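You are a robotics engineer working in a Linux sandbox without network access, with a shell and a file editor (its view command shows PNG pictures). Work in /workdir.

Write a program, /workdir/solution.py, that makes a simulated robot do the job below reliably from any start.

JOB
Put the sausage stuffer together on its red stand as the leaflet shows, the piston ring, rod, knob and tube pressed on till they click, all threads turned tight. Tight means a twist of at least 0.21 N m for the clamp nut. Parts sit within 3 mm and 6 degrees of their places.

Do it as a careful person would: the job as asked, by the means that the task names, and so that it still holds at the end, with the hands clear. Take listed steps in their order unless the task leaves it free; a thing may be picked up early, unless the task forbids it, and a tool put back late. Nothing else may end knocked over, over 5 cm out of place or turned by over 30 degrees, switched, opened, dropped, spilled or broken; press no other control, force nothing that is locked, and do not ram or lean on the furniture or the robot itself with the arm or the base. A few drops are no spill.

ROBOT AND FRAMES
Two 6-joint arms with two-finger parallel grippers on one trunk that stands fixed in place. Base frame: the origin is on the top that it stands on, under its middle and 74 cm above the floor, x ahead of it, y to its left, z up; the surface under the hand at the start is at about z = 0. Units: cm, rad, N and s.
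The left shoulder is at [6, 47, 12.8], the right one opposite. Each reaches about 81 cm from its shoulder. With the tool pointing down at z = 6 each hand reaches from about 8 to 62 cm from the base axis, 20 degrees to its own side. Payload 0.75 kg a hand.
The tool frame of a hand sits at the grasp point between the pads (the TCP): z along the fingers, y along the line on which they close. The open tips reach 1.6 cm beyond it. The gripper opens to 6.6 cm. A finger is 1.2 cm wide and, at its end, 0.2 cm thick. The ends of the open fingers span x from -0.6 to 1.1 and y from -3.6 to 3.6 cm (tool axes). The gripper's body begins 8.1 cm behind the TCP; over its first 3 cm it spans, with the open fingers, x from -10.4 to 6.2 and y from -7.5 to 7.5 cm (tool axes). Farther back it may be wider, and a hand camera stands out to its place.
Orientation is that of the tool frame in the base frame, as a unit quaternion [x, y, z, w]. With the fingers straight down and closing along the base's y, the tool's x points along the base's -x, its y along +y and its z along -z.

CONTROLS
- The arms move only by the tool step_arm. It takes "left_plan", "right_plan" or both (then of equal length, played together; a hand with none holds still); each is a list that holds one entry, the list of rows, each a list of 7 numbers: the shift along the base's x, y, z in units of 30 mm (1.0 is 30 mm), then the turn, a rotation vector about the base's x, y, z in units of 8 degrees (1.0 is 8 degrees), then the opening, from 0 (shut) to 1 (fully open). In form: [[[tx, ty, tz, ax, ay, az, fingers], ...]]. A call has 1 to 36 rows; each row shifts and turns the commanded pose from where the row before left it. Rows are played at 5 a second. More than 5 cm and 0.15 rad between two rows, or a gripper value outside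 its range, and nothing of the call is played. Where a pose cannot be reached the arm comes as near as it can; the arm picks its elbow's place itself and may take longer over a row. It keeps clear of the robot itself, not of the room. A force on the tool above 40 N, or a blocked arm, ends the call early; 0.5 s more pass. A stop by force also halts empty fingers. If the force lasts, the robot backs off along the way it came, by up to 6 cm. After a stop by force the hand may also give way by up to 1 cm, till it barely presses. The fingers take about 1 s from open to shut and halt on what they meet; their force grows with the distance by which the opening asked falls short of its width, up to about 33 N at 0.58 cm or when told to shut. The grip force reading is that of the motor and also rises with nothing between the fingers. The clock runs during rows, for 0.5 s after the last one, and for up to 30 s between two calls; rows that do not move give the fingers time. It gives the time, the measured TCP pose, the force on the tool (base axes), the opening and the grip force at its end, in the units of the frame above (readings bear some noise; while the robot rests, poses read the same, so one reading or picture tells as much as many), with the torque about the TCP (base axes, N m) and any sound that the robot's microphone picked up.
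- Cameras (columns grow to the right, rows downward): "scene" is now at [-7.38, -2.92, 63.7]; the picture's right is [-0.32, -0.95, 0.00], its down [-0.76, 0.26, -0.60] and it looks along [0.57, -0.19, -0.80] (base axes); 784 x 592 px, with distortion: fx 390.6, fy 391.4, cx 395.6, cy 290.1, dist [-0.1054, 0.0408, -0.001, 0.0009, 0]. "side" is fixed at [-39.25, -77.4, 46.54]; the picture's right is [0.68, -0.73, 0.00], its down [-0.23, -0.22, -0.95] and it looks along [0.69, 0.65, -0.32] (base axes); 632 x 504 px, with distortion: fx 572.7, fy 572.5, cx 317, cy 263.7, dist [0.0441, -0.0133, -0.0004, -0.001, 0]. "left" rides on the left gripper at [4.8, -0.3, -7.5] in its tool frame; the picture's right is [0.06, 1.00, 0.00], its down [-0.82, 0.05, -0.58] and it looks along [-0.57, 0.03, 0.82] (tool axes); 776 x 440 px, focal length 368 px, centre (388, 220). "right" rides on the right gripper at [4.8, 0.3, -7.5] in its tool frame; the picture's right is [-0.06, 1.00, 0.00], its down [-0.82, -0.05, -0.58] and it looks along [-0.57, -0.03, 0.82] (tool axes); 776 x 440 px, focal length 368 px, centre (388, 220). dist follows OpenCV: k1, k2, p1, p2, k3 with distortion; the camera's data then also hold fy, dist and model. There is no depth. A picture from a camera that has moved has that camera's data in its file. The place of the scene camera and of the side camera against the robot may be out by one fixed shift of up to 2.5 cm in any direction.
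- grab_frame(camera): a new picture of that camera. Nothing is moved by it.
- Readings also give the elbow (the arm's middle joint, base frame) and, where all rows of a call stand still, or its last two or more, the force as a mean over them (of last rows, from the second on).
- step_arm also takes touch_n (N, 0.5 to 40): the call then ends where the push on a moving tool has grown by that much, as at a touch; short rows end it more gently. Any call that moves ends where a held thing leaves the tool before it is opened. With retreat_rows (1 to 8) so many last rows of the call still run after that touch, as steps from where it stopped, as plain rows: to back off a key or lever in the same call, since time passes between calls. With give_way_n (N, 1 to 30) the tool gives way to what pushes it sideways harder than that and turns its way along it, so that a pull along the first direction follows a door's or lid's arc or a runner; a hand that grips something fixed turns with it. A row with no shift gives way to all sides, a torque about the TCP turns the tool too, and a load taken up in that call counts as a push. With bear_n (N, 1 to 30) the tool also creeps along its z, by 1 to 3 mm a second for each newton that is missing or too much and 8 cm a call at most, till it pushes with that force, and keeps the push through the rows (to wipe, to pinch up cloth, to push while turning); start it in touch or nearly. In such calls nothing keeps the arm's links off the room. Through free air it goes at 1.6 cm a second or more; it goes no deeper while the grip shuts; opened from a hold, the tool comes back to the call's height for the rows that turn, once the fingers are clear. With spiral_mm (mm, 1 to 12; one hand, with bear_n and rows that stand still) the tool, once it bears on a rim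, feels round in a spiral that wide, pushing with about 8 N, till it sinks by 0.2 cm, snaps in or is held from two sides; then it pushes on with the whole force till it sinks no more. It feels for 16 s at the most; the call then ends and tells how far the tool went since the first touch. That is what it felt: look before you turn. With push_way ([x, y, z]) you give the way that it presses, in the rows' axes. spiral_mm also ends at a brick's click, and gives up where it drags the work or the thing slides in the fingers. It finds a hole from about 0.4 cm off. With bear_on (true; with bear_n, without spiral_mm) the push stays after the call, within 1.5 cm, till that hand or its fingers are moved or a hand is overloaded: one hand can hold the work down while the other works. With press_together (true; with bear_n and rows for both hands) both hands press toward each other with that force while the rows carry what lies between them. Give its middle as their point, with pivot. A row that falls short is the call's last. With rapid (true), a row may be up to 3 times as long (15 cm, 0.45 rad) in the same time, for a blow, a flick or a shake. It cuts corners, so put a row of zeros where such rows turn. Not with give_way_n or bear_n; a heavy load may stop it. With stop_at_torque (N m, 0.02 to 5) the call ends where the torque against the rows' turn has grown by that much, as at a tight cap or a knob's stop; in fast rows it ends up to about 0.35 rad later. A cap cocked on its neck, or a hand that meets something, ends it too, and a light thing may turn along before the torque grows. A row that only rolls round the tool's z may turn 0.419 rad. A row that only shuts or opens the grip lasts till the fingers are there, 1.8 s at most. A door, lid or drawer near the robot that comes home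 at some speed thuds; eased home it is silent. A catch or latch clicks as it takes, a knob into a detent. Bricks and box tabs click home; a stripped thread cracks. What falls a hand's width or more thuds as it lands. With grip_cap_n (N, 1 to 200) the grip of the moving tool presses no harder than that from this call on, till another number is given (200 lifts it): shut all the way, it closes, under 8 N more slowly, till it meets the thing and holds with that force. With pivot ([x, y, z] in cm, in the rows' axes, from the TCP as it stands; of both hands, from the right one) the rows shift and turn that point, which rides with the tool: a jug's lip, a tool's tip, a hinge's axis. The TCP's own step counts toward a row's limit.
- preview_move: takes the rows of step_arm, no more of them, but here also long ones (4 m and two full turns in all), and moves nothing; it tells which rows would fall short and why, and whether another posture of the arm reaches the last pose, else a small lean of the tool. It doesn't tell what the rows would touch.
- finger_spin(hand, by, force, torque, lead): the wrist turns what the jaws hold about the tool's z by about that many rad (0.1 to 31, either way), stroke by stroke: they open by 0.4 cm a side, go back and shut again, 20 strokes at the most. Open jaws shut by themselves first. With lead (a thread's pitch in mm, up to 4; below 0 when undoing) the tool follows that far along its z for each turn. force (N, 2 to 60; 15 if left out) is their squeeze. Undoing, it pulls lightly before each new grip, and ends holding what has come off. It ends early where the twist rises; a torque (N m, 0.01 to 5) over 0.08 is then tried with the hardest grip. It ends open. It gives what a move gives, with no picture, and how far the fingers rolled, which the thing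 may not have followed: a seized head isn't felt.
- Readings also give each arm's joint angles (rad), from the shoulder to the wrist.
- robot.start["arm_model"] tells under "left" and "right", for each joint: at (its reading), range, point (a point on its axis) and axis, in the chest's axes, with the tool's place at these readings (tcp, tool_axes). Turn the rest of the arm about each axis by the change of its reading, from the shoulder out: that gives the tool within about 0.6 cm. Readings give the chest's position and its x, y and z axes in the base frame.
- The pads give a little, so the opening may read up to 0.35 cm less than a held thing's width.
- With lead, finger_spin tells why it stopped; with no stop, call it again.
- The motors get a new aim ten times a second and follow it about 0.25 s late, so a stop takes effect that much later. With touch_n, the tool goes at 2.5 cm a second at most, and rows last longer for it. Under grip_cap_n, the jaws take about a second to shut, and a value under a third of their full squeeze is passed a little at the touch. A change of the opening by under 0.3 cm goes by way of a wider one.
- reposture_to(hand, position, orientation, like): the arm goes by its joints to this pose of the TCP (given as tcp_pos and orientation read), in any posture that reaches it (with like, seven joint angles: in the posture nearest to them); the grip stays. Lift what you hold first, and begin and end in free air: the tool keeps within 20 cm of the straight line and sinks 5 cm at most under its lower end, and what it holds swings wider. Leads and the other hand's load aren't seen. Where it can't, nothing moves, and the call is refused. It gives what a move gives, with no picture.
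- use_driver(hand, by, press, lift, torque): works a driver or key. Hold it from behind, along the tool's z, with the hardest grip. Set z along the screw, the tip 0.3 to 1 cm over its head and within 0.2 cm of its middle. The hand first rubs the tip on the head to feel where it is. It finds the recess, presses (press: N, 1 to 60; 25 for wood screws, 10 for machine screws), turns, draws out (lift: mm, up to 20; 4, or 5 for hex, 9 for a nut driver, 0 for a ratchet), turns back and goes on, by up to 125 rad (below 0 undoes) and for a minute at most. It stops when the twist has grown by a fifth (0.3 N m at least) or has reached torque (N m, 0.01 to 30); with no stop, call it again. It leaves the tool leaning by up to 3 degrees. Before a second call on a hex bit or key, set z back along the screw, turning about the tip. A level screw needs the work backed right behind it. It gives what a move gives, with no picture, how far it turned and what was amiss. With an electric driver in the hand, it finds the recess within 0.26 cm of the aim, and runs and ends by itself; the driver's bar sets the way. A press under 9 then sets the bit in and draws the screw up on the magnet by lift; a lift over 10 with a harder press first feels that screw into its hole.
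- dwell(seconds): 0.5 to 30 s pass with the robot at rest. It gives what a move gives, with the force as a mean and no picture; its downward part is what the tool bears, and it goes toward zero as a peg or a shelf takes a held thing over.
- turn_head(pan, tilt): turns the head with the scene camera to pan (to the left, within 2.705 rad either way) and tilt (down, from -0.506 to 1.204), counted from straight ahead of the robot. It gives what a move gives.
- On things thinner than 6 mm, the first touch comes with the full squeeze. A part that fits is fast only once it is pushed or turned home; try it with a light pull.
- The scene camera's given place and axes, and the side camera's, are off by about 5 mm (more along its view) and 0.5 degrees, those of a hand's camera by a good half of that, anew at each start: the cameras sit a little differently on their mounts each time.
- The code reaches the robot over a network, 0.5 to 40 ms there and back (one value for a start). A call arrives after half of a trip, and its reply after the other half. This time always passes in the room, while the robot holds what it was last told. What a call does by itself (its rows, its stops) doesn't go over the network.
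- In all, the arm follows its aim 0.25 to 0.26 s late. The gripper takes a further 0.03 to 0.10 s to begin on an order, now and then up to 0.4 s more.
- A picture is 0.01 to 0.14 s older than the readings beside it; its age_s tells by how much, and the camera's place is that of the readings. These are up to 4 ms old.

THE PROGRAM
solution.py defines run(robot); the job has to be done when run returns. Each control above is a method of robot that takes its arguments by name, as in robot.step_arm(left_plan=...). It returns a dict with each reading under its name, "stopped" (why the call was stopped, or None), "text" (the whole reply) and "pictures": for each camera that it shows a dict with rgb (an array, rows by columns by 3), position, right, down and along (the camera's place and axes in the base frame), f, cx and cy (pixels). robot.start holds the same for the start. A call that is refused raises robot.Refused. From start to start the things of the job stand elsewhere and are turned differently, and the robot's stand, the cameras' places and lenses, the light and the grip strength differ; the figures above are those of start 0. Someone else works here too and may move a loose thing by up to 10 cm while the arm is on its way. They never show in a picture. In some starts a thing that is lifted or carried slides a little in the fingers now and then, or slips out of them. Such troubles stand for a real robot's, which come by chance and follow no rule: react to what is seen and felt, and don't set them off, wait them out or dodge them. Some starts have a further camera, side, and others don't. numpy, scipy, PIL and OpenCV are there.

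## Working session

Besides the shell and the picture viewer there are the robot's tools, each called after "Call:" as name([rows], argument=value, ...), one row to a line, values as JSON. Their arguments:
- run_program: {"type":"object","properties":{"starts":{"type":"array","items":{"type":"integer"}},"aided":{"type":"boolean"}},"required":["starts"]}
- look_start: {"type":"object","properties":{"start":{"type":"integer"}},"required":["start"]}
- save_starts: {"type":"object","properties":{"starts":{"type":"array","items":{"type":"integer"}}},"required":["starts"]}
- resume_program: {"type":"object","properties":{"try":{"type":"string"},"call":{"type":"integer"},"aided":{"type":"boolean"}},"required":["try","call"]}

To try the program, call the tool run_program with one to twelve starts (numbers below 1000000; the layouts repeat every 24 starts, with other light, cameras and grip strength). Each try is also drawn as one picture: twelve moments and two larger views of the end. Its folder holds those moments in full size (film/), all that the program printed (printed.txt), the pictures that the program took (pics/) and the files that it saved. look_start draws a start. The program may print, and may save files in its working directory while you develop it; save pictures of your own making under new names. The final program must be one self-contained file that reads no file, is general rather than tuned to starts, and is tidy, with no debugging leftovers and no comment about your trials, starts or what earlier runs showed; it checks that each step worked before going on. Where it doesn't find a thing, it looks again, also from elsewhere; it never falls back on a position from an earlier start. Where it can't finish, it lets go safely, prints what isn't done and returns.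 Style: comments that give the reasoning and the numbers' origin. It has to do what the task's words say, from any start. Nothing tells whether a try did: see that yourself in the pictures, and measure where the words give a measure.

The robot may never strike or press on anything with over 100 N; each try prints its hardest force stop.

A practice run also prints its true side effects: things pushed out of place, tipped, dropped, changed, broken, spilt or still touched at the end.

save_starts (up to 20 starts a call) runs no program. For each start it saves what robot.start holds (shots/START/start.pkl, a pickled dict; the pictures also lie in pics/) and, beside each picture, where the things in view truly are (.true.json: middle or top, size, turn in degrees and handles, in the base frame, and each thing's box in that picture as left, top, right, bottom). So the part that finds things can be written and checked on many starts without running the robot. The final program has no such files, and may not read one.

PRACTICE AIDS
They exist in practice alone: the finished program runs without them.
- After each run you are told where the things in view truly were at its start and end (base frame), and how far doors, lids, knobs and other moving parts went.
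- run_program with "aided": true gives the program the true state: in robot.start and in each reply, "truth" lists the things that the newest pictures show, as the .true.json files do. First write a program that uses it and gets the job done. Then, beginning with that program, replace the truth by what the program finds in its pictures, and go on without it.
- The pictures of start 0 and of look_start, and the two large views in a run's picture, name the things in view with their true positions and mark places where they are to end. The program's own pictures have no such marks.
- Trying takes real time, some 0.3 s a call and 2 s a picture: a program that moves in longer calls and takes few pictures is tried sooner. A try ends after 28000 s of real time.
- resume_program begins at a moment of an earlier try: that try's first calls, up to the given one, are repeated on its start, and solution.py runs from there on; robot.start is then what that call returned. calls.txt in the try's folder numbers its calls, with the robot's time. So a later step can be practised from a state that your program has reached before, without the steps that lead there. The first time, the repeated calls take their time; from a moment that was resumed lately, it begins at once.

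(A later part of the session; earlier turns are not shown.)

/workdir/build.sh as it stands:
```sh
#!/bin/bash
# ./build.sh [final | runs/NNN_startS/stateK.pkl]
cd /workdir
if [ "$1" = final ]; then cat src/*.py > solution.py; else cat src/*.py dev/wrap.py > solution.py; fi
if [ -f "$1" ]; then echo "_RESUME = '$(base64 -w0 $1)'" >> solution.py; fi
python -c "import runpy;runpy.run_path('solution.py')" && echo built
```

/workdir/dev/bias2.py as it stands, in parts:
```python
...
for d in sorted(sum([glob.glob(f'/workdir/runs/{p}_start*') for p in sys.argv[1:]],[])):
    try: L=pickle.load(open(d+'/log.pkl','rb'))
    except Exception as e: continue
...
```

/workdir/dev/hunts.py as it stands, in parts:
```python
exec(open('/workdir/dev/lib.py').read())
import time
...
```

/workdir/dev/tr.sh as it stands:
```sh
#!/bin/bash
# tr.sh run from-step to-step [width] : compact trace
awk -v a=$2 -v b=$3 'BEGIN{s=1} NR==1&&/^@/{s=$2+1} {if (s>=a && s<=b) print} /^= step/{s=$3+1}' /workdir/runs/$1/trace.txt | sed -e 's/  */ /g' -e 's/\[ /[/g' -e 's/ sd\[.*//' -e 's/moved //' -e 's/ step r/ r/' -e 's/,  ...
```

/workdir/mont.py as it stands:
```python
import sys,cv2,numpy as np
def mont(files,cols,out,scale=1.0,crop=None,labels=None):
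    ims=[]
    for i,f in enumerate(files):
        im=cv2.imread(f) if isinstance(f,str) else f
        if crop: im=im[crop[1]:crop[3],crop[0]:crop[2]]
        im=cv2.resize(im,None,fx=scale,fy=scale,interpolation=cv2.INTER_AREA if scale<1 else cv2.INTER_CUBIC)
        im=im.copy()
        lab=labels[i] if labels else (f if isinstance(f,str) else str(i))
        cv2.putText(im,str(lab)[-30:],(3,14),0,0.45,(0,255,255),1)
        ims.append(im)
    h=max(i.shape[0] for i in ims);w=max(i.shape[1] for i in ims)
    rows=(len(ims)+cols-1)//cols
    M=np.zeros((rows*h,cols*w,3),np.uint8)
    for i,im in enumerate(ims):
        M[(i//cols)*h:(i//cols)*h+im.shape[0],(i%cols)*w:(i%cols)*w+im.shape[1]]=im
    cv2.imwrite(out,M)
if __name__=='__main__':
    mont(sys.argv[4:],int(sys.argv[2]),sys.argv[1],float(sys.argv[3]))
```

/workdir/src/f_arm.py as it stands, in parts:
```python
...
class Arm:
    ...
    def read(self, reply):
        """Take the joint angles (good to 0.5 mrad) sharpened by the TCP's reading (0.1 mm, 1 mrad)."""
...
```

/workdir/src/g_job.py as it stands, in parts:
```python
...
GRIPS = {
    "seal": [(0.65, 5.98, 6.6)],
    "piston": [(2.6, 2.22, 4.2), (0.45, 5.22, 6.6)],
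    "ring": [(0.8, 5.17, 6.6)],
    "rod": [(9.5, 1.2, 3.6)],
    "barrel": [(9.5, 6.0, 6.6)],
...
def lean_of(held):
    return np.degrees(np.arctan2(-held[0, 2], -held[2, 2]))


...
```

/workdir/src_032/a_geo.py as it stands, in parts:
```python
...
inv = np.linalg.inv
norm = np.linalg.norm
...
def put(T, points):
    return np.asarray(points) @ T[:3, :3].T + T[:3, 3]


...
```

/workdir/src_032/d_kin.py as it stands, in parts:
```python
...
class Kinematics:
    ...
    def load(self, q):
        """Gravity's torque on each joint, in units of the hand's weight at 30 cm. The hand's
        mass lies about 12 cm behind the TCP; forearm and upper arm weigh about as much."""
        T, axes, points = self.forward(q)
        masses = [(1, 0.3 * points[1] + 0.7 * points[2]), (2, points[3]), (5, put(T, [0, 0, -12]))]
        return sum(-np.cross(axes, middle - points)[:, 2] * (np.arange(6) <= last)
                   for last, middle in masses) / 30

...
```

```bash
cd /workdir; cat > dev/padz.py <<'EOF'
exec(open('/workdir/dev/lib.py').read())
rows=[]
for d in sorted(glob.glob('/workdir/runs/029_*')+glob.glob('/workdir/runs/03[026]_*')):
    if not os.path.exists(d+'/log.pkl'): continue
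    F=pickle.load(open(d+'/log.pkl','rb'))['fits'];cur=None
    for f in F:
        if f['who']=='confirm' and f['name'] in ('bush','nut','knob','piston','yoke') and f['T'][2,3]<1:
            if cur and 'pad' in cur: rows.append(cur)
            cur=dict(run=d[-12:],name=f['name'],reach=norm(f['T'][:2,3]-[6,-47]),dz=f['T'][2,3])
        if f['who']=='firm' and cur and f['name']==cur['name'] and f['share']>.6:
            held=f['mount']@inv(f['camera'])@f['T'];cur['pad']=put(inv(held),[0 if f['name']=='nut' else .3,0,1.1]);cur['lean']=lean_of(held)
    if cur and 'pad' in cur: rows.append(cur)
for r in rows: r['e']=r['pad'][2]-GRIPS[r['name']][0][0]
for name in 'piston','bush','nut','knob','yoke':
    for lo,hi in (0,40),(40,55),(55,80):
        R=[r for r in rows if r['name']==name and lo<r['reach']<=hi]
        if R: print(name,lo,hi,len(R),'err',np.round(np.mean([r['e'] for r in R]),2),np.round(np.std([r['e'] for r in R]),2),'dz',np.round(np.mean([r['dz'] for r in R]),2))
for r in rows:
    if r['name']=='bush' and r['reach']>55: print(r['run'],round(r['reach']),round(r['lean']),round(r['e'],2),round(r['dz'],2))
EOF
python dev/padz.py
```

```text
piston 0 40 11 err -0.15 0.07 dz -0.04
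piston 40 55 11 err -0.09 0.11 dz -0.03
piston 55 80 16 err -0.0 0.13 dz -0.09
bush 0 40 9 err -0.14 0.07 dz -0.0
bush 40 55 19 err -0.1 0.08 dz -0.14
bush 55 80 14 err -0.13 0.16 dz -0.22
nut 0 40 21 err -0.01 0.12 dz -0.03
nut 40 55 19 err -0.04 0.13 dz -0.02
nut 55 80 14 err -0.03 0.13 dz -0.34
knob 0 40 13 err -0.2 0.04 dz -0.12
knob 40 55 16 err -0.2 0.09 dz -0.14
knob 55 80 10 err -0.15 0.1 dz -0.3
yoke 0 40 33 err -0.05 0.14 dz 0.06
yoke 40 55 7 err 0.02 0.07 dz -0.0
029_start146 61 15 -0.16 -0.41
029_start148 58 5 -0.12 -0.51
029_start150 66 35 -0.1 -0.3
029_start152 60 10 0.02 0.0
029_start155 61 25 0.11 -0.2
030_start156 60 10 -0.2 -0.08
030_start160 65 25 -0.05 -0.2
030_start161 60 15 -0.11 -0.35
032_start179 61 25 -0.22 -0.21
036_start160 65 25 -0.38 -0.14
036_start161 60 -25 -0.33 -0.15
036_start172 58 0 0.15 -0.25
036_start174 66 30 -0.39 -0.08
036_start179 61 -36 -0.0 -0.11
```

```bash
cd /workdir; dev/tr.sh 036_start179 17 17 175 | grep -v "fit loose\|sight_stand" | sed -n 8,70p
```

```text
 #442 t645.1 r6 p[45.31 8.7 3.63] F[6.8 12.3 1.8] Mz-0.16 q6 1.119 w5.98 g0.0 
 #443 t646.8 r6 p[45.13 9.13 4.31] F[-11.3 -25.1 0.1] Mz0.11 q6 1.105 w5.98 g0.1 
 #444 t648.5 r6 p[45.4 9.21 4.9] F[-5.4 -11.4 3.1] Mz0.05 q6 1.098 w5.98 g0.1 
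 #445 t650.2 r6 p[45.35 9.21 5.44] F[4.5 7.1 4.0] Mz-0.19 q6 1.101 w5.98 g0.1 
 #446 t651.9 r6 p[45.26 8.95 4.97] F[-0.2 -1.2 3.5] Mz-0.05 q6 1.124 w5.98 g0.1 
 #447 t653.6 r6 p[45.18 9.07 4.77] F[4.6 8.7 3.4] Mz-0.16 q6 1.115 w5.98 g0.0 
 #448 t655.3 r6 p[45.32 9.1 5.43] F[3.5 5.5 5.6] Mz-0.14 q6 1.11 w5.98 g0.0 
 #449 t657.0 r6 p[45.43 8.98 4.99] F[1.0 3.3 4.5] Mz-0.19 q6 1.115 w5.98 g0.1 
 #450 t658.8 r6 p[45.16 9.02 4.75] F[4.5 7.8 4.1] Mz-0.2 q6 1.124 w5.98 g0.2 
 #451 t660.5 r6 p[45.31 9.21 4.78] F[0.4 0.2 4.4] Mz-0.18 q6 1.114 w5.98 g0.0 
 settled [0.06 2.24 0.81]
 #452 t661.6 r3 p[45.27 9.08 3.94] F[12.9 27.8 -3.2] Mz-0.2 q6 1.145 w5.98 g0.2 
 #453 t662.3 r1 p[45.24 9.01 4.98] F[-1.7 -3.6 -6.5] Mz0.15 q6 1.121 w5.98 g0.1 
 #454 t663.8 r5 p[45.22 9.03 4.61] F[3.2 6.8 4.1] Mz-0.2 q6 1.124 w5.98 g0.2 
 settled [-0.65 0.58 -0.8 ]
 #455 t664.7 r2 p[45.23 8.98 3.43] F[0.4 -0.9 3.6] Mz-0.19 q6 1.14 w5.98 g0.1 
 #456 t666.1 r2 p[45.25 9.2 4.17] F[-0.5 1.3 0.8] Mz-0.1 q6 1.129 w4.24 g22.4 
 #457 t667.2 r3 p[45.31 9.22 7.04] F[-1.5 -4.1 -6.7] Mz0.15 q6 1.075 w4.24 g23.1 
> bring [4 5.4]
 #458 pic truth [(knob [10.4 24.68 5.3] 0 -58.0) (believed [10.18 24.57 4.4])]
 fit firm knob share 0.12 mm[-0.1 0.05 -1.03] deg[0.29 0.06 -0.32] at[10.18 24.57 2.62] axis[-0.45 -0.06]
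 SLID knob mm[-6.33 0.33 -4.88] deg[-0. 0.02 0.49]
 #459 t676.0 r36 p[35.45 -15.73 30.94] F[8.9 8.6 5.8] Mz-0.02 q6 0.049 w4.24 g23.2 
 #460 t676.9 r2 p[35.46 -15.72 28.07] F[8.3 8.6 5.6] Mz0.0 q6 0.045 w4.24 g23.2 
> enter [1.17 rod]
 #461 pic truth [(knob [0.2 0.28 26.3] 0 -26.0) (believed [0.1 0.25 26.51])]
 fit firm knob share 0.79 mm[-0.63 -0.58 0.65] deg[0.12 -0.17 0.04] at[0.04 0.19 24.9 ] axis[-0.43 -0.19]
 #462 t678.2 r2 p[35.37 -15.69 25.31] F[0.4 1.0 6.4] Mz-0.01 q6 0.035 w4.24 g22.9 
 #463 t679.5 r4 p[35.35 -15.82 25.25] F[1.0 0.0 6.3] Mz0.04 q6 0.037 w4.24 g23.2 
 #464 t680.8 r4 p[35.42 -15.75 25.52] F[1.4 0.4 6.1] Mz-0.01 q6 0.026 w4.24 g23.7 
 #465 t682.1 r4 p[35.37 -15.82 25.37] F[1.3 1.4 5.4] Mz-0.02 q6 0.035 w4.24 g22.5 
 settled [-0.23 -0.37 -0.89]
 #466 t683.2 r3 p[35.36 -15.81 24.34] F[0.0 -0.4 8.9] Mz-0.01 q6 0.024 w4.22 g22.8 
 lower to 0.32: 0.44 aside(base) [0.02 -0.3 0. ]
> press []
 #467 t684.1 r2 p[35.37 -15.82 24.17] F[-0.9 -3.2 12.4] Mz0.04 q6 0.024 w4.22 g22.8 
 lower to -0.20: 0.26 aside(base) [0.24 -0.4 -0. ]
 #468 t685.0 r2 p[35.41 -15.81 24.07] F[-0.7 -1.7 16.9] Mz0.02 q6 0.026 w4.22 g23.0 
 lower to -0.50: 0.17 aside(base) [0.74 -0.14 -0. ]
 #469 t686.1 r3 p[35.41 -15.83 24.06] F[-0.6 -2.1 17.3] Mz0.04 q6 0.03 w4.22 g22.6 
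 lower to -0.80: 0.17 aside(base) [1.01 -0.18 -0. ]
 #470 t687.5 r4 p[35.4 -15.84 24.05] F[-0.5 -4.7 17.2] Mz0.02 q6 0.037 w4.22 g22.9 
 lower to -1.10: 0.15 aside(base) [1.24 -0.12 -0. ]
 #471 t688.8 r4 p[35.39 -15.81 24.01] F[-0.4 -2.9 22.4] Mz0.05 q6 0.042 w4.24 g22.9 
 lower to -1.40: 0.11 aside(base) [1.39 0.3 -0. ]
 #472 t690.3 r5 p[35.41 -15.8 23.97] F[-2.2 -3.5 23.0] Mz0.01 q6 0.026 w4.22 g23.2 
 lower to -1.70: 0.08 aside(base) [1.58 0.79 -0. ]
 #473 t692.0 r6 p[35.44 -15.81 23.95] F[-3.5 -5.8 22.3] Mz0.04 q6 0.037 w4.22 g22.8 
 lower to -2.00: 0.05 aside(base) [2.02 0.89 -0. ]
 #474 t693.9 r7 p[35.23 -15.71 26.14] F[-7.7 -8.0 -8.2] Mz0.02 q6 0.042 w4.22 g23.0 
 lower to 2.50: 2.23 aside(base) [-1.54 0.56 0. ]
mount knob: the knob doesnt click
> bring [4 5.4]
 #475 pic truth [(knob [-0.1 0.28 24.5] 7 -29.0) (believed [-0.2 0.19 24.62])]
 fit firm knob share 0.81 mm[-0.67 -0.73 0.8 ] deg[0.08 -0.27 0.16] at[-0.21 0.16 22.96] axis[0.15 0.28]
 SLID knob mm[0.91 -0.84 -2.42] deg[0.03 5.71 -4.45]
 #476 t696.5 r5 p[35.31 -15.96 27.8] F[7.3 9.9 4.1] Mz0.02 q6 -0.007 w4.22 g22.8 
> enter [1.17 rod]
 #477 pic truth [(knob [0.0 0.28 26.2] 0 -29.0) (believed [-0.08 0.14 26.4])]
 fit firm knob share 0.64 mm[-0.3 -0.54 0.37] deg[-0.1 -0.48 0.41] at[-0.11 0.08 24.76] axis[-0.24 0.31]
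 #478 t697.7 r2 p[35.41 -16.01 25.38] F[1.2 0.3 6.5] Mz0.04 q6 -0.026 w4.22 g22.8 
 #479 t699.0 r4 p[35.44 -15.94 25.22] F[2.5 -0.4 5.8] Mz0.02 q6 -0.026 w4.22 g22.4 
 #480 t700.3 r4 p[35.23 -15.94 25.19] F[0.9 0.7 5.4] Mz0.04 q6 -0.009 w4.22 g22.9 
```

```bash
cd /workdir; rm -rf src_036; cp -r src src_036; ./build.sh final; awk 'length>125' solution.py | wc -l
```

```text
built
1
```

Call:
run_program(starts=[180,181,182,183,184,185,186,187,188,189,190,191])

```text
start 180: the program ran to its end; ended at 767 s after 523 calls; force stops 0; side effects: none; picture: runs/037_start180/film.png
truly, at the start (base frame, cm): base seal middle [22.2, -45.1, 2.0], turned 82.0 degrees; stuffer barrel middle [30.6, -5.9, 6.3], turned -138.0 degrees; piston middle [21.0, -15.3, 1.7], turned 167.0 degrees; yoke bar middle [15.3, -28.2, 0.6], turned -130.0 degrees; guide bush middle [37.5, 4.7, 1.0], turned 18.0 degrees; piston ring middle [31.4, -46.3, 2.1], turned 82.0 degrees; push rod middle [38.9, -47.4, 8.3], turned 82.0 degrees; clamp nut middle [29.7, -35.9, 0.8], turned -87.0 degrees; clamp nut middle [27.1, -13.7, 0.8], turned 0.0 degrees; palm knob middle [19.5, -1.7, 1.7], turned -166.0 degrees; stuffing tube middle [42.0, -33.2, 1.2], turned -82.0 degrees; walnut base middle [32.4, 41.7, 5.7], turned -90.0 degrees; parts rest middle [29.9, -46.1, 1.9], turned -8.0 degrees; leaflet middle [62.3, 41.7, 13.3], turned -90.0 degrees; candle cup middle [45.4, 34.2, 1.6], turned 90.0 degrees; candle middle [36.9, 67.0, 4.4], turned 90.0 degrees
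truly, at the end (base frame, cm): base seal middle [35.9, -20.8, 4.9], turned 130.0 degrees; stuffer barrel middle [35.9, -20.8, 11.3], turned -118.0 degrees; piston middle [35.9, -20.8, 6.8], turned 148.0 degrees; yoke bar middle [35.9, -20.7, 18.2], turned -90.0 degrees; guide bush middle [35.9, -20.8, 18.7], turned 1.0 degrees; piston ring middle [35.9, -20.8, 6.4], turned 105.0 degrees; push rod middle [35.9, -20.8, 14.4], turned 135.0 degrees; clamp nut middle [35.9, -15.4, 19.6], turned -134.0 degrees; clamp nut middle [35.9, -26.2, 19.6], turned -76.0 degrees; palm knob middle [35.9, -20.8, 22.4], turned 156.0 degrees; stuffing tube middle [25.6, -20.8, 3.0], turned -90.0 degrees; walnut base middle [32.4, 41.7, 5.7], turned -90.0 degrees; parts rest middle [29.9, -46.1, 1.9], turned -8.0 degrees; leaflet middle [62.3, 41.7, 13.3], turned -90.0 degrees; candle cup middle [45.4, 34.2, 1.6], turned 90.0 degrees; candle middle [36.9, 67.0, 4.4], turned 90.0 degrees
The stuffer is together.

start 181: the program ran to its end; ended at 689 s after 470 calls; force stops 0; side effects: none; picture: runs/037_start181/film.png
truly, at the start (base frame, cm): base seal middle [30.0, -41.3, 2.0], turned 75.0 degrees; stuffer barrel middle [35.5, -1.2, 6.3], turned 171.0 degrees; piston middle [21.4, 3.9, 1.7], turned -23.0 degrees; yoke bar middle [26.9, -29.6, 0.6], turned 178.0 degrees; guide bush middle [47.0, -10.7, 1.0], turned 115.0 degrees; piston ring middle [39.0, -43.7, 2.1], turned 75.0 degrees; push rod middle [46.3, -45.6, 8.3], turned 75.0 degrees; clamp nut middle [15.9, -19.7, 0.8], turned -180.0 degrees; clamp nut middle [24.3, -7.8, 0.8], turned 22.0 degrees; palm knob middle [26.2, -21.8, 1.7], turned 12.0 degrees; stuffing tube middle [41.0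, -27.8, 1.2], turned -41.0 degrees; walnut base middle [32.4, 46.7, 5.7], turned -90.0 degrees; candle cup middle [45.4, 39.2, 1.6], turned 90.0 degrees; parts rest middle [37.6, -43.3, 1.9], turned -15.0 degrees; candle middle [29.9, 72.0, 4.4], turned 90.0 degrees; candle middle [36.9, 72.0, 4.4], turned 90.0 degrees
truly, at the end (base frame, cm): base seal middle [35.9, -15.8, 4.9], turned 115.0 degrees; stuffer barrel middle [35.9, -15.8, 11.3], turned -125.0 degrees; piston middle [35.8, -15.8, 6.8], turned -49.0 degrees; yoke bar middle [35.9, -15.8, 18.2], turned -90.0 degrees; guide bush middle [35.8, -15.8, 18.7], turned 48.0 degrees; piston ring middle [35.8, -15.8, 6.4], turned 97.0 degrees; push rod middle [35.8, -15.8, 14.4], turned 121.0 degrees; clamp nut middle [35.9, -21.2, 19.6], turned -162.0 degrees; clamp nut middle [35.9, -10.4, 19.6], turned -55.0 degrees; palm knob middle [35.8, -15.8, 22.4], turned -107.0 degrees; stuffing tube middle [25.6, -15.8, 3.0], turned -90.0 degrees; walnut base middle [32.4, 46.7, 5.7], turned -90.0 degrees; candle cup middle [45.4, 39.2, 1.6], turned 90.0 degrees; parts rest middle [37.5, -43.3, 1.9], turned -15.0 degrees; candle middle [29.9, 72.0, 4.4], turned 90.0 degrees; candle middle [36.9, 72.0, 4.4], turned 90.0 degrees
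The stuffer is together.

start 182: the program ran to its end; ended at 706 s after 488 calls; force stops 0; side effects: none; picture: runs/037_start182/film.png
truly, at the start (base frame, cm): base seal middle [23.8, -47.8, 2.0], turned 95.0 degrees; stuffer barrel middle [40.1, 0.9, 6.3], turned 73.0 degrees; piston middle [24.6, 1.3, 1.7], turned 35.0 degrees; yoke bar middle [40.9, -12.6, 0.6], turned 64.0 degrees; guide bush middle [7.4, -11.6, 1.0], turned 111.0 degrees; piston ring middle [33.1, -47.0, 2.1], turned 95.0 degrees; push rod middle [40.5, -46.3, 8.3], turned 95.0 degrees; clamp nut middle [28.0, -7.2, 0.8], turned 89.0 degrees; clamp nut middle [22.1, -22.3, 0.8], turned 71.0 degrees; palm knob middle [10.4, -18.0, 1.7], turned -157.0 degrees; stuffing tube middle [39.0, -28.1, 1.2], turned -51.0 degrees; leaflet middle [57.3, 41.7, 13.3], turned -90.0 degrees; parts rest middle [31.6, -47.1, 1.9], turned 5.0 degrees; walnut base middle [27.4, 41.7, 5.7], turned -90.0 degrees; candle cup middle [40.4, 34.2, 1.6], turned 90.0 degrees; candle middle [38.9, 67.0, 4.4], turned 90.0 degrees
truly, at the end (base frame, cm): base seal middle [30.9, -20.7, 4.9], turned 155.0 degrees; stuffer barrel middle [30.9, -20.8, 11.3], turned 74.0 degrees; piston middle [30.9, -20.8, 6.8], turned 19.0 degrees; yoke bar middle [30.8, -20.8, 18.2], turned 90.0 degrees; guide bush middle [30.9, -20.8, 18.7], turned 67.0 degrees; piston ring middle [30.9, -20.8, 6.4], turned -176.0 degrees; push rod middle [30.9, -20.7, 14.4], turned 151.0 degrees; clamp nut middle [30.9, -15.4, 19.6], turned -10.0 degrees; clamp nut middle [30.9, -26.2, 19.6], turned -63.0 degrees; palm knob middle [30.9, -20.7, 22.4], turned 174.0 degrees; stuffing tube middle [20.6, -20.8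, 3.0], turned -90.0 degrees; leaflet middle [57.3, 41.7, 13.3], turned -90.0 degrees; walnut base middle [27.4, 41.7, 5.7], turned -90.0 degrees; parts rest middle [31.5, -47.1, 1.9], turned 5.0 degrees; candle cup middle [40.4, 34.2, 1.6], turned 90.0 degrees; candle middle [38.9, 67.0, 4.4], turned 90.0 degrees
The stuffer is together.

start 183: the program ran to its end; ended at 712 s after 486 calls; force stops 0; side effects: none; picture: runs/037_start183/film.png
truly, at the start (base frame, cm): base seal middle [22.0, -44.2, 2.0], turned 99.0 degrees; stuffer barrel middle [23.1, -1.8, 6.3], turned -16.0 degrees; piston middle [33.7, -2.1, 1.7], turned -12.0 degrees; yoke bar middle [23.6, -31.3, 0.6], turned 1.0 degrees; guide bush middle [19.9, -10.1, 1.0], turned -91.0 degrees; piston ring middle [31.2, -42.7, 2.1], turned 99.0 degrees; push rod middle [38.6, -41.6, 8.3], turned 99.0 degrees; clamp nut middle [40.5, -10.4, 0.8], turned -82.0 degrees; clamp nut middle [42.0, -22.7, 0.8], turned -171.0 degrees; palm knob middle [14.0, -23.2, 1.7], turned 97.0 degrees; stuffing tube middle [37.5, -33.4, 1.2], turned -89.0 degrees; walnut base middle [27.4, 46.7, 5.7], turned -90.0 degrees; candle cup middle [40.4, 39.2, 1.6], turned 90.0 degrees; parts rest middle [29.7, -43.0, 1.9], turned 9.0 degrees; leaflet middle [57.3, 46.7, 13.3], turned -90.0 degrees; candle middle [31.9, 72.0, 4.4], turned 90.0 degrees
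truly, at the end (base frame, cm): base seal middle [30.9, -15.7, 4.9], turned 139.0 degrees; stuffer barrel middle [30.9, -15.9, 11.3], turned -26.0 degrees; piston middle [30.8, -15.9, 6.8], turned -5.0 degrees; yoke bar middle [30.8, -15.8, 18.2], turned 90.0 degrees; guide bush middle [30.8, -15.9, 18.7], turned -90.0 degrees; piston ring middle [30.8, -15.9, 6.4], turned 102.0 degrees; push rod middle [30.8, -15.9, 14.4], turned 133.0 degrees; clamp nut middle [30.9, -21.2, 19.6], turned -30.0 degrees; clamp nut middle [30.9, -10.4, 19.6], turned 136.0 degrees; palm knob middle [30.8, -15.9, 22.4], turned 76.0 degrees; stuffing tube middle [20.6, -15.8, 3.0], turned -90.0 degrees; walnut base middle [27.4, 46.7, 5.7], turned -90.0 degrees; candle cup middle [40.4, 39.2, 1.6], turned 90.0 degrees; parts rest middle [29.8, -43.0, 1.9], turned 9.0 degrees; leaflet middle [57.3, 46.7, 13.3], turned -90.0 degrees; candle middle [31.9, 72.0, 4.4], turned 90.0 degrees
The stuffer is together.

start 184: the program ran to its end; ended at 724 s after 493 calls; force stops 0; side effects: none; picture: runs/037_start184/film.png
truly, at the start (base frame, cm): base seal middle [26.4, -43.7, 2.0], turned 84.0 degrees; stuffer barrel middle [46.6, -19.2, 6.3], turned -84.0 degrees; piston middle [16.9, -3.0, 1.7], turned -92.0 degrees; yoke bar middle [21.1, -28.9, 0.6], turned -102.0 degrees; guide bush middle [46.0, 4.7, 1.0], turned 133.0 degrees; piston ring middle [35.7, -44.6, 2.1], turned 84.0 degrees; push rod middle [43.2, -45.3, 8.3], turned 84.0 degrees; clamp nut middle [31.5, -33.4, 0.8], turned 84.0 degrees; clamp nut middle [23.7, -15.5, 0.8], turned -80.0 degrees; palm knob middle [41.4, -2.2, 1.7], turned -27.0 degrees; stuffing tube middle [44.6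, -33.3, 1.2], turned -69.0 degrees; walnut base middle [32.4, 41.7, 5.7], turned -90.0 degrees; parts rest middle [34.2, -44.5, 1.9], turned -6.0 degrees; leaflet middle [62.3, 41.7, 13.3], turned -90.0 degrees; candle cup middle [45.4, 34.2, 1.6], turned 90.0 degrees; candle middle [36.9, 67.0, 4.4], turned 90.0 degrees
truly, at the end (base frame, cm): base seal middle [36.0, -20.8, 4.9], turned 131.0 degrees; stuffer barrel middle [35.9, -20.7, 11.3], turned -60.0 degrees; piston middle [35.8, -20.7, 6.8], turned -109.0 degrees; yoke bar middle [35.9, -20.7, 18.2], turned -90.0 degrees; guide bush middle [35.9, -20.7, 18.7], turned 124.0 degrees; piston ring middle [35.8, -20.7, 6.4], turned 112.0 degrees; push rod middle [35.8, -20.7, 14.4], turned 134.0 degrees; clamp nut middle [35.9, -26.2, 19.6], turned 147.0 degrees; clamp nut middle [35.9, -15.4, 19.6], turned 180.0 degrees; palm knob middle [35.8, -20.7, 22.4], turned -90.0 degrees; stuffing tube middle [25.6, -20.8, 3.0], turned -90.0 degrees; walnut base middle [32.4, 41.7, 5.7], turned -90.0 degrees; parts rest middle [34.2, -44.5, 1.9], turned -5.0 degrees; leaflet middle [62.3, 41.7, 13.3], turned -90.0 degrees; candle cup middle [45.4, 34.2, 1.6], turned 90.0 degrees; candle middle [36.9, 67.0, 4.4], turned 90.0 degrees
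The stuffer is together.

start 185: the program ran to its end; ended at 617 s after 420 calls; force stops 0; side effects: none; picture: runs/037_start185/film.png
truly, at the start (base frame, cm): base seal middle [23.4, -40.6, 2.0], turned 73.0 degrees; stuffer barrel middle [20.6, 3.2, 6.3], turned 48.0 degrees; piston middle [9.4, -14.9, 1.7], turned 39.0 degrees; yoke bar middle [10.3, -25.6, 0.6], turned -155.0 degrees; guide bush middle [41.5, 0.5, 1.0], turned 75.0 degrees; piston ring middle [32.3, -43.2, 2.1], turned 73.0 degrees; push rod middle [39.5, -45.4, 8.3], turned 73.0 degrees; clamp nut middle [29.9, -4.5, 0.8], turned 65.0 degrees; clamp nut middle [43.7, -11.9, 0.8], turned 100.0 degrees; palm knob middle [19.9, -14.5, 1.7], turned 64.0 degrees; stuffing tube middle [40.3, -25.6, 1.2], turned -35.0 degrees; walnut base middle [27.4, 46.7, 5.7], turned -90.0 degrees; parts rest middle [30.9, -42.8, 1.9], turned -17.0 degrees; candle cup middle [40.4, 39.2, 1.6], turned 90.0 degrees; leaflet middle [57.3, 46.7, 13.3], turned -90.0 degrees; candle middle [31.9, 72.0, 4.4], turned 90.0 degrees
truly, at the end (base frame, cm): base seal middle [30.9, -15.8, 4.9], turned 110.0 degrees; stuffer barrel middle [30.9, -15.8, 11.3], turned 39.0 degrees; piston middle [30.9, -15.7, 6.8], turned 17.0 degrees; yoke bar middle [30.9, -15.7, 18.2], turned -90.0 degrees; guide bush middle [30.8, -15.7, 18.7], turned 123.0 degrees; piston ring middle [30.9, -15.7, 6.4], turned 97.0 degrees; push rod middle [30.9, -15.7, 14.4], turned 124.0 degrees; clamp nut middle [30.9, -10.4, 19.6], turned -138.0 degrees; clamp nut middle [30.9, -21.2, 19.6], turned 130.0 degrees; palm knob middle [30.9, -15.7, 22.4], turned -21.0 degrees; stuffing tube middle [20.6, -15.8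, 3.0], turned -90.0 degrees; walnut base middle [27.4, 46.7, 5.7], turned -90.0 degrees; parts rest middle [30.9, -42.8, 1.9], turned -17.0 degrees; candle cup middle [40.4, 39.2, 1.6], turned 90.0 degrees; leaflet middle [57.3, 46.7, 13.3], turned -90.0 degrees; candle middle [31.9, 72.0, 4.4], turned 90.0 degrees
The stuffer is together.

start 186: the program ran to its end; ended at 647 s after 438 calls; force stops 0; side effects: none; picture: runs/037_start186/film.png
truly, at the start (base frame, cm): base seal middle [23.7, -45.2, 2.0], turned 103.0 degrees; stuffer barrel middle [40.0, -19.9, 6.3], turned -6.0 degrees; piston middle [17.8, 8.5, 1.7], turned 36.0 degrees; yoke bar middle [14.2, -29.2, 0.6], turned -137.0 degrees; guide bush middle [31.1, -2.6, 1.0], turned -169.0 degrees; piston ring middle [32.7, -43.0, 2.1], turned 103.0 degrees; push rod middle [40.0, -41.2, 8.3], turned 103.0 degrees; clamp nut middle [13.2, -13.4, 0.8], turned 11.0 degrees; clamp nut middle [20.9, 1.1, 0.8], turned -6.0 degrees; palm knob middle [33.6, 9.4, 1.7], turned -134.0 degrees; stuffing tube middle [34.1, -32.7, 1.2], turned -90.0 degrees; walnut base middle [27.4, 46.7, 5.7], turned -90.0 degrees; candle cup middle [40.4, 39.2, 1.6], turned 90.0 degrees; leaflet middle [57.3, 46.7, 13.3], turned -90.0 degrees; candle middle [31.9, 72.0, 4.4], turned 90.0 degrees; candle middle [24.9, 72.0, 4.4], turned 90.0 degrees
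truly, at the end (base frame, cm): base seal middle [30.9, -15.8, 4.9], turned 155.0 degrees; stuffer barrel middle [31.0, -15.8, 11.4], turned -48.0 degrees; piston middle [30.9, -15.7, 6.8], turned 2.0 degrees; yoke bar middle [30.8, -15.8, 18.2], turned -90.0 degrees; guide bush middle [30.9, -15.7, 18.7], turned -167.0 degrees; piston ring middle [30.9, -15.7, 6.4], turned -174.0 degrees; push rod middle [30.9, -15.7, 14.4], turned 153.0 degrees; clamp nut middle [30.9, -10.4, 19.6], turned -97.0 degrees; clamp nut middle [30.9, -21.2, 19.6], turned 20.0 degrees; palm knob middle [30.9, -15.7, 22.4], turned -145.0 degrees; stuffing tube middle [20.6, -15.8, 3.0], turned -90.0 degrees; walnut base middle [27.4, 46.7, 5.7], turned -90.0 degrees; candle cup middle [40.4, 39.2, 1.6], turned 90.0 degrees; leaflet middle [57.3, 46.7, 13.3], turned -90.0 degrees; candle middle [31.9, 72.0, 4.4], turned 90.0 degrees; candle middle [24.9, 72.0, 4.4], turned 90.0 degrees
mount piston: the piston has been moved
mount piston: the piston needs another grip
The stuffer is together.

start 187: the program ran to its end; ended at 653 s after 425 calls; force stops 0; side effects: none; picture: runs/037_start187/film.png
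truly, at the start (base frame, cm): base seal middle [24.6, -41.7, 2.0], turned 99.0 degrees; stuffer barrel middle [27.0, 1.0, 6.3], turned -2.0 degrees; piston middle [11.8, -2.1, 1.7], turned 72.0 degrees; yoke bar middle [9.6, -25.2, 0.6], turned -10.0 degrees; guide bush middle [17.5, -12.0, 1.0], turned -3.0 degrees; piston ring middle [33.8, -40.3, 2.1], turned 99.0 degrees; push rod middle [41.2, -39.1, 8.3], turned 99.0 degrees; clamp nut middle [26.6, -6.2, 0.8], turned 157.0 degrees; clamp nut middle [15.0, 8.6, 0.8], turned 73.0 degrees; palm knob middle [36.3, -4.7, 1.7], turned -112.0 degrees; stuffing tube middle [35.1, -29.0, 1.2], turned -95.0 degrees; walnut base middle [27.4, 46.7, 5.7], turned -90.0 degrees; parts rest middle [32.3, -40.5, 1.9], turned 9.0 degrees; candle cup middle [40.4, 39.2, 1.6], turned 90.0 degrees; leaflet middle [57.3, 46.7, 13.3], turned -90.0 degrees; candle middle [31.9, 72.0, 4.4], turned 90.0 degrees
truly, at the end (base frame, cm): base seal middle [30.9, -15.8, 4.9], turned 136.0 degrees; stuffer barrel middle [30.9, -15.8, 11.3], turned 1.0 degrees; piston middle [30.9, -15.8, 6.8], turned 39.0 degrees; yoke bar middle [30.8, -15.7, 18.2], turned -90.0 degrees; guide bush middle [30.8, -15.8, 18.7], turned -23.0 degrees; piston ring middle [30.9, -15.8, 6.4], turned 107.0 degrees; push rod middle [30.9, -15.8, 14.4], turned 134.0 degrees; clamp nut middle [30.9, -10.4, 19.6], turned 91.0 degrees; clamp nut middle [30.9, -21.2, 19.6], turned 81.0 degrees; palm knob middle [30.9, -15.8, 22.4], turned -117.0 degrees; stuffing tube middle [20.6, -15.8, 3.0], turned -90.0 degrees; walnut base middle [27.4, 46.7, 5.7], turned -90.0 degrees; parts rest middle [32.3, -40.5, 1.9], turned 9.0 degrees; candle cup middle [40.4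, 39.2, 1.6], turned 90.0 degrees; leaflet middle [57.3, 46.7, 13.3], turned -90.0 degrees; candle middle [31.9, 72.0, 4.4], turned 90.0 degrees
mount knob: the knob has been moved
The stuffer is together.

start 188: the program ran to its end; ended at 656 s after 453 calls; force stops 0; side effects: none; picture: runs/037_start188/film.png
truly, at the start (base frame, cm): base seal middle [24.9, -39.1, 2.0], turned 81.0 degrees; stuffer barrel middle [39.9, 6.5, 6.3], turned 97.0 degrees; piston middle [11.6, 8.0, 1.7], turned 76.0 degrees; yoke bar middle [14.9, -10.7, 0.6], turned 93.0 degrees; guide bush middle [27.2, 3.2, 1.0], turned 2.0 degrees; piston ring middle [34.1, -40.5, 2.1], turned 81.0 degrees; push rod middle [41.5, -41.7, 8.3], turned 81.0 degrees; clamp nut middle [34.8, -3.4, 0.8], turned 155.0 degrees; clamp nut middle [37.3, -31.8, 0.8], turned -92.0 degrees; palm knob middle [42.5, -8.5, 1.7], turned -113.0 degrees; stuffing tube middle [27.6, -26.3, 1.2], turned -100.0 degrees; walnut base middle [27.4, 46.7, 5.7], turned -90.0 degrees; candle cup middle [40.4, 39.2, 1.6], turned 90.0 degrees; leaflet middle [57.3, 46.7, 13.3], turned -90.0 degrees; candle middle [31.9, 72.0, 4.4], turned 90.0 degrees; candle middle [24.9, 72.0, 4.4], turned 90.0 degrees
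truly, at the end (base frame, cm): base seal middle [30.9, -15.8, 4.9], turned 108.0 degrees; stuffer barrel middle [30.9, -15.8, 11.3], turned 102.0 degrees; piston middle [30.9, -15.8, 6.8], turned 43.0 degrees; yoke bar middle [31.0, -15.7, 18.2], turned 90.0 degrees; guide bush middle [30.9, -15.8, 18.7], turned -18.0 degrees; piston ring middle [30.9, -15.8, 6.4], turned 105.0 degrees; push rod middle [30.9, -15.8, 14.4], turned 116.0 degrees; clamp nut middle [30.9, -10.4, 19.6], turned 35.0 degrees; clamp nut middle [30.9, -21.2, 19.6], turned -21.0 degrees; palm knob middle [30.9, -15.8, 22.4], turned -104.0 degrees; stuffing tube middle [20.6, -15.8, 3.0], turned -90.0 degrees; walnut base middle [27.4, 46.7, 5.7], turned -90.0 degrees; candle cup middle [40.4, 39.2, 1.6], turned 90.0 degrees; leaflet middle [57.3, 46.7, 13.3], turned -90.0 degrees; candle middle [31.9, 72.0, 4.4], turned 90.0 degrees; candle middle [24.9, 72.0, 4.4], turned 90.0 degrees
The stuffer is together.

start 189: the program ran to its end; ended at 636 s after 418 calls; force stops 0; side effects: none; picture: runs/037_start189/film.png
truly, at the start (base frame, cm): base seal middle [21.5, -38.9, 2.0], turned 89.0 degrees; stuffer barrel middle [14.5, 3.9, 6.3], turned -65.0 degrees; piston middle [30.2, 6.1, 1.7], turned 18.0 degrees; yoke bar middle [14.0, -9.1, 0.6], turned 155.0 degrees; guide bush middle [41.5, -17.5, 1.0], turned 105.0 degrees; piston ring middle [30.8, -39.0, 2.1], turned 89.0 degrees; push rod middle [38.3, -39.1, 8.3], turned 89.0 degrees; clamp nut middle [31.6, -3.4, 0.8], turned 147.0 degrees; clamp nut middle [10.4, -18.4, 0.8], turned -173.0 degrees; palm knob middle [22.0, -21.8, 1.7], turned 48.0 degrees; stuffing tube middle [38.0, -25.8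, 1.2], turned -53.0 degrees; walnut base middle [27.4, 46.7, 5.7], turned -90.0 degrees; parts rest middle [29.3, -39.0, 1.9], turned -1.0 degrees; candle cup middle [40.4, 39.2, 1.6], turned 90.0 degrees; leaflet middle [57.3, 46.7, 13.3], turned -90.0 degrees; candle middle [31.9, 72.0, 4.4], turned 90.0 degrees
truly, at the end (base frame, cm): base seal middle [30.9, -15.7, 4.9], turned 111.0 degrees; stuffer barrel middle [30.9, -15.8, 11.4], turned -75.0 degrees; piston middle [30.8, -15.7, 6.8], turned 17.0 degrees; yoke bar middle [30.9, -15.7, 18.2], turned 90.0 degrees; guide bush middle [30.8, -15.8, 18.7], turned -157.0 degrees; piston ring middle [30.8, -15.7, 6.4], turned 100.0 degrees; push rod middle [30.8, -15.7, 14.4], turned 130.0 degrees; clamp nut middle [30.9, -10.4, 19.6], turned 54.0 degrees; clamp nut middle [30.9, -21.2, 19.6], turned -157.0 degrees; palm knob middle [30.8, -15.7, 22.4], turned -123.0 degrees; stuffing tube middle [20.6, -15.8, 3.0], turned -90.0 degrees; walnut base middle [27.4, 46.7, 5.7], turned -90.0 degrees; parts rest middle [29.2, -38.9, 1.9], turned -1.0 degrees; candle cup middle [40.4, 39.2, 1.6], turned 90.0 degrees; leaflet middle [57.3, 46.7, 13.3], turned -90.0 degrees; candle middle [31.9, 72.0, 4.4], turned 90.0 degrees
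The stuffer is together.

start 190: the program ran to its end; ended at 663 s after 449 calls; force stops 0; side effects: none; picture: runs/037_start190/film.png
truly, at the start (base frame, cm): base seal middle [23.5, -40.6, 2.0], turned 93.0 degrees; stuffer barrel middle [21.1, -8.2, 6.3], turned -101.0 degrees; piston middle [20.3, -18.8, 1.7], turned -36.0 degrees; yoke bar middle [19.4, -29.5, 0.6], turned 5.0 degrees; guide bush middle [36.6, -3.2, 1.0], turned -156.0 degrees; piston ring middle [32.8, -40.1, 2.1], turned 93.0 degrees; push rod middle [40.2, -39.6, 8.3], turned 93.0 degrees; clamp nut middle [32.9, 10.4, 0.8], turned 32.0 degrees; clamp nut middle [43.5, -4.0, 0.8], turned 125.0 degrees; palm knob middle [22.9, 2.7, 1.7], turned 50.0 degrees; stuffing tube middle [34.5, -26.0, 1.2], turned -70.0 degrees; walnut base middle [27.4, 46.7, 5.7], turned -90.0 degrees; candle cup middle [40.4, 39.2, 1.6], turned 90.0 degrees; parts rest middle [31.3, -40.1, 1.9], turned 3.0 degrees; leaflet middle [57.3, 46.7, 13.3], turned -90.0 degrees; candle middle [31.9, 72.0, 4.4], turned 90.0 degrees
truly, at the end (base frame, cm): base seal middle [30.9, -15.8, 4.9], turned 131.0 degrees; stuffer barrel middle [30.9, -15.8, 11.4], turned -97.0 degrees; piston middle [30.8, -15.8, 6.8], turned -44.0 degrees; yoke bar middle [30.8, -15.8, 18.2], turned 90.0 degrees; guide bush middle [30.8, -15.8, 18.7], turned 160.0 degrees; piston ring middle [30.8, -15.8, 6.4], turned 102.0 degrees; push rod middle [30.8, -15.8, 14.4], turned 128.0 degrees; clamp nut middle [30.9, -10.4, 19.6], turned -71.0 degrees; clamp nut middle [30.9, -21.2, 19.6], turned 138.0 degrees; palm knob middle [30.8, -15.7, 22.4], turned 25.0 degrees; stuffing tube middle [20.6, -15.8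, 3.0], turned -90.0 degrees; walnut base middle [27.4, 46.7, 5.7], turned -90.0 degrees; candle cup middle [40.4, 39.2, 1.6], turned 90.0 degrees; parts rest middle [31.2, -40.1, 1.9], turned 3.0 degrees; leaflet middle [57.3, 46.7, 13.3], turned -90.0 degrees; candle middle [31.9, 72.0, 4.4], turned 90.0 degrees
The stuffer is together.

start 191: the program ran to its end; ended at 653 s after 433 calls; force stops 0; side effects: none; picture: runs/037_start191/film.png
truly, at the start (base frame, cm): base seal middle [25.7, -39.9, 2.0], turned 85.0 degrees; stuffer barrel middle [17.0, -1.5, 6.3], turned 149.0 degrees; piston middle [27.5, -5.1, 1.7], turned -69.0 degrees; yoke bar middle [19.6, -19.5, 0.6], turned -8.0 degrees; guide bush middle [43.7, -18.5, 1.0], turned -109.0 degrees; piston ring middle [34.9, -40.7, 2.1], turned 85.0 degrees; push rod middle [42.4, -41.4, 8.3], turned 85.0 degrees; clamp nut middle [23.5, -29.1, 0.8], turned 94.0 degrees; clamp nut middle [34.8, 6.2, 0.8], turned 156.0 degrees; palm knob middle [42.1, 1.7, 1.7], turned -170.0 degrees; stuffing tube middle [43.0, -28.1, 1.2], turned -31.0 degrees; walnut base middle [32.4, 46.7, 5.7], turned -90.0 degrees; parts rest middle [33.4, -40.6, 1.9], turned -5.0 degrees; candle cup middle [45.4, 39.2, 1.6], turned 90.0 degrees; candle middle [29.9, 72.0, 4.4], turned 90.0 degrees; candle middle [36.9, 72.0, 4.4], turned 90.0 degrees
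truly, at the end (base frame, cm): base seal middle [36.0, -15.7, 4.9], turned 124.0 degrees; stuffer barrel middle [36.0, -15.8, 11.3], turned 135.0 degrees; piston middle [36.0, -15.8, 6.8], turned -47.0 degrees; yoke bar middle [36.0, -15.7, 18.2], turned 90.0 degrees; guide bush middle [36.0, -15.7, 18.7], turned -67.0 degrees; piston ring middle [36.0, -15.8, 6.4], turned 110.0 degrees; push rod middle [36.0, -15.8, 14.4], turned 134.0 degrees; clamp nut middle [35.9, -10.4, 19.6], turned 46.0 degrees; clamp nut middle [35.9, -21.2, 19.6], turned 156.0 degrees; palm knob middle [36.0, -15.7, 22.4], turned -142.0 degrees; stuffing tube middle [25.6, -15.8, 3.0], turned -90.0 degrees; walnut base middle [32.4, 46.7, 5.7], turned -90.0 degrees; parts rest middle [33.4, -40.6, 1.9], turned -5.0 degrees; candle cup middle [45.4, 39.2, 1.6], turned 90.0 degrees; candle middle [29.9, 72.0, 4.4], turned 90.0 degrees; candle middle [36.9, 72.0, 4.4], turned 90.0 degrees
mount nut 2: there is nothing between the fingers
The stuffer is together.
```

View /workdir/runs/037_start191/film.png

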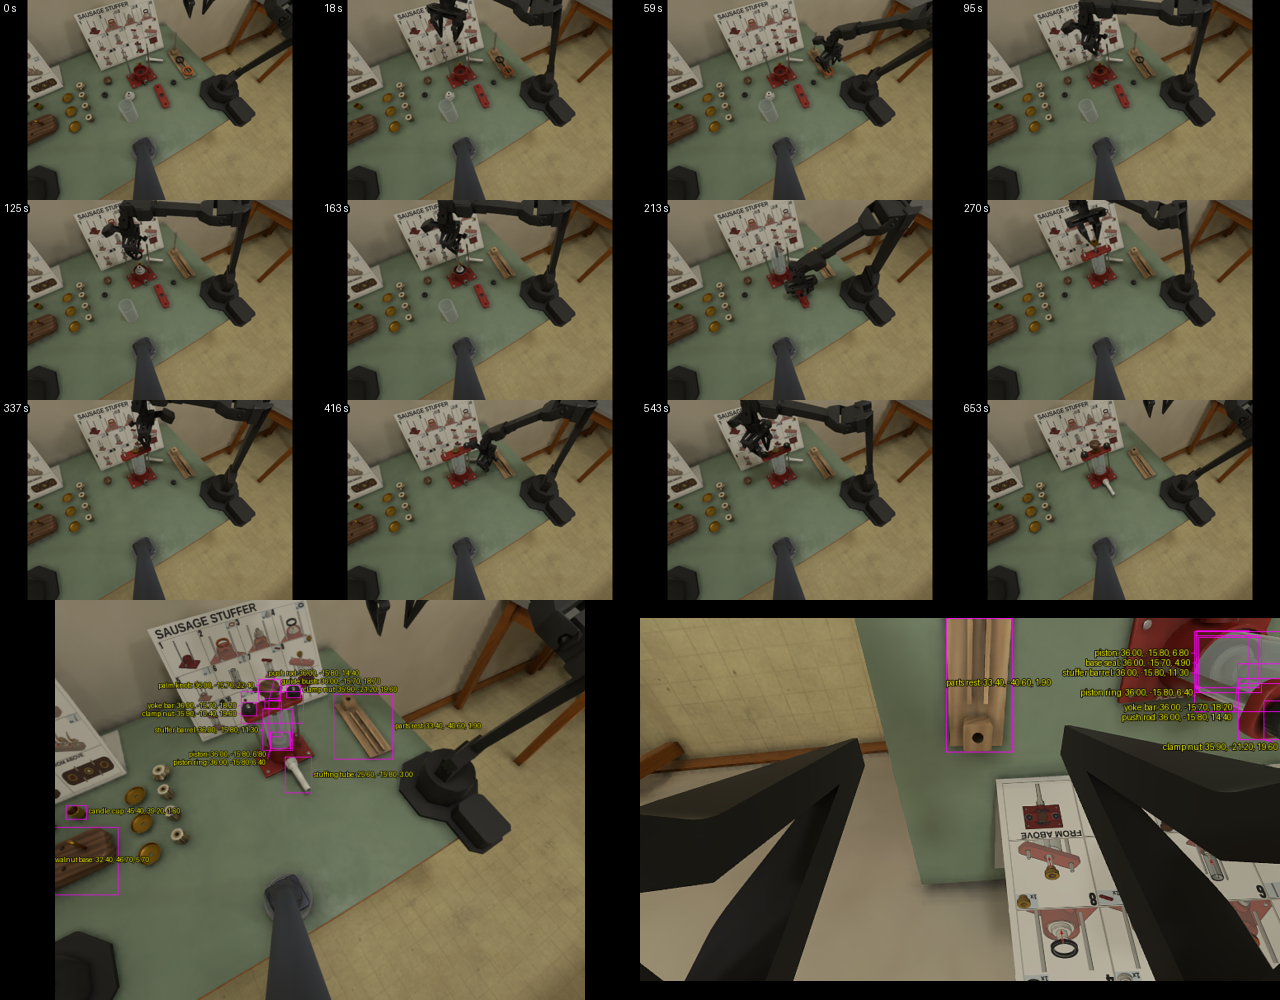

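```bash
cd /workdir; cp solution.py solution_037.py; cat src/a_geo.py | sed -n 1,60p; awk 'length>120 {print FILENAME": "FNR": "length}' src/*.py
```

```text
"""Put the sausage stuffer together with the right arm, in the leaflet's order.

The arm's readings are degrees off and its joints stick, while the fits are half a
millimetre wide. So the program first calibrates the arm on pictures of the fixed stand,
and then, for each part: finds it, picks it up, measures how it lies in the fingers,
steers the part (not the hand) to its place, and checks that it sits there.

Units are cm, rad, N and s. A pose is a 4 x 4 matrix; a twist is a shift and a rotation
vector, both along the base axes, about the origin of the pose that it is applied to.
"""
import heapq
import itertools

import cv2
import numpy as np

# ---------------------------------------------------------------- poses

EYE = np.eye(4)
UP = np.array([0.0, 0.0, 1.0])
inv = np.linalg.inv
norm = np.linalg.norm


def rot(vector):
    return cv2.Rodrigues(np.array(vector, float))[0]


def rotvec(R):
    """Rotation vector of R; written out because OpenCV's rounds tiny turns to zero."""
    v = np.array([R[2, 1] - R[1, 2], R[0, 2] - R[2, 0], R[1, 0] - R[0, 1]]) / 2
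    sine, cosine = norm(v), (np.trace(R) - 1) / 2
    if cosine < -0.9:
        return cv2.Rodrigues(np.array(R))[0].ravel()
    return v * np.arctan2(sine, cosine) / max(sine, 1e-12)


def pose(p=(0, 0, 0), R=EYE[:3, :3]):
    T = np.eye(4)
    T[:3, :3], T[:3, 3] = R, p
    return T


def turned(x=0.0, y=0.0, z=0.0):
    """A pure rotation, by a rotation vector in degrees."""
    return pose(R=rot(np.radians([x, y, z])))


def shifted(x=0.0, y=0.0, z=0.0):
    return pose((x, y, z))


def put(T, points):
    return np.asarray(points) @ T[:3, :3].T + T[:3, 3]


def nudge(T, twist):
    return pose(T[:3, 3] + twist[:3], rot(twist[3:]) @ T[:3, :3])


src/g_job.py: 206: 124
src/g_job.py: 265: 127
src/g_job.py: 282: 125
src/g_job.py: 680: 124
```

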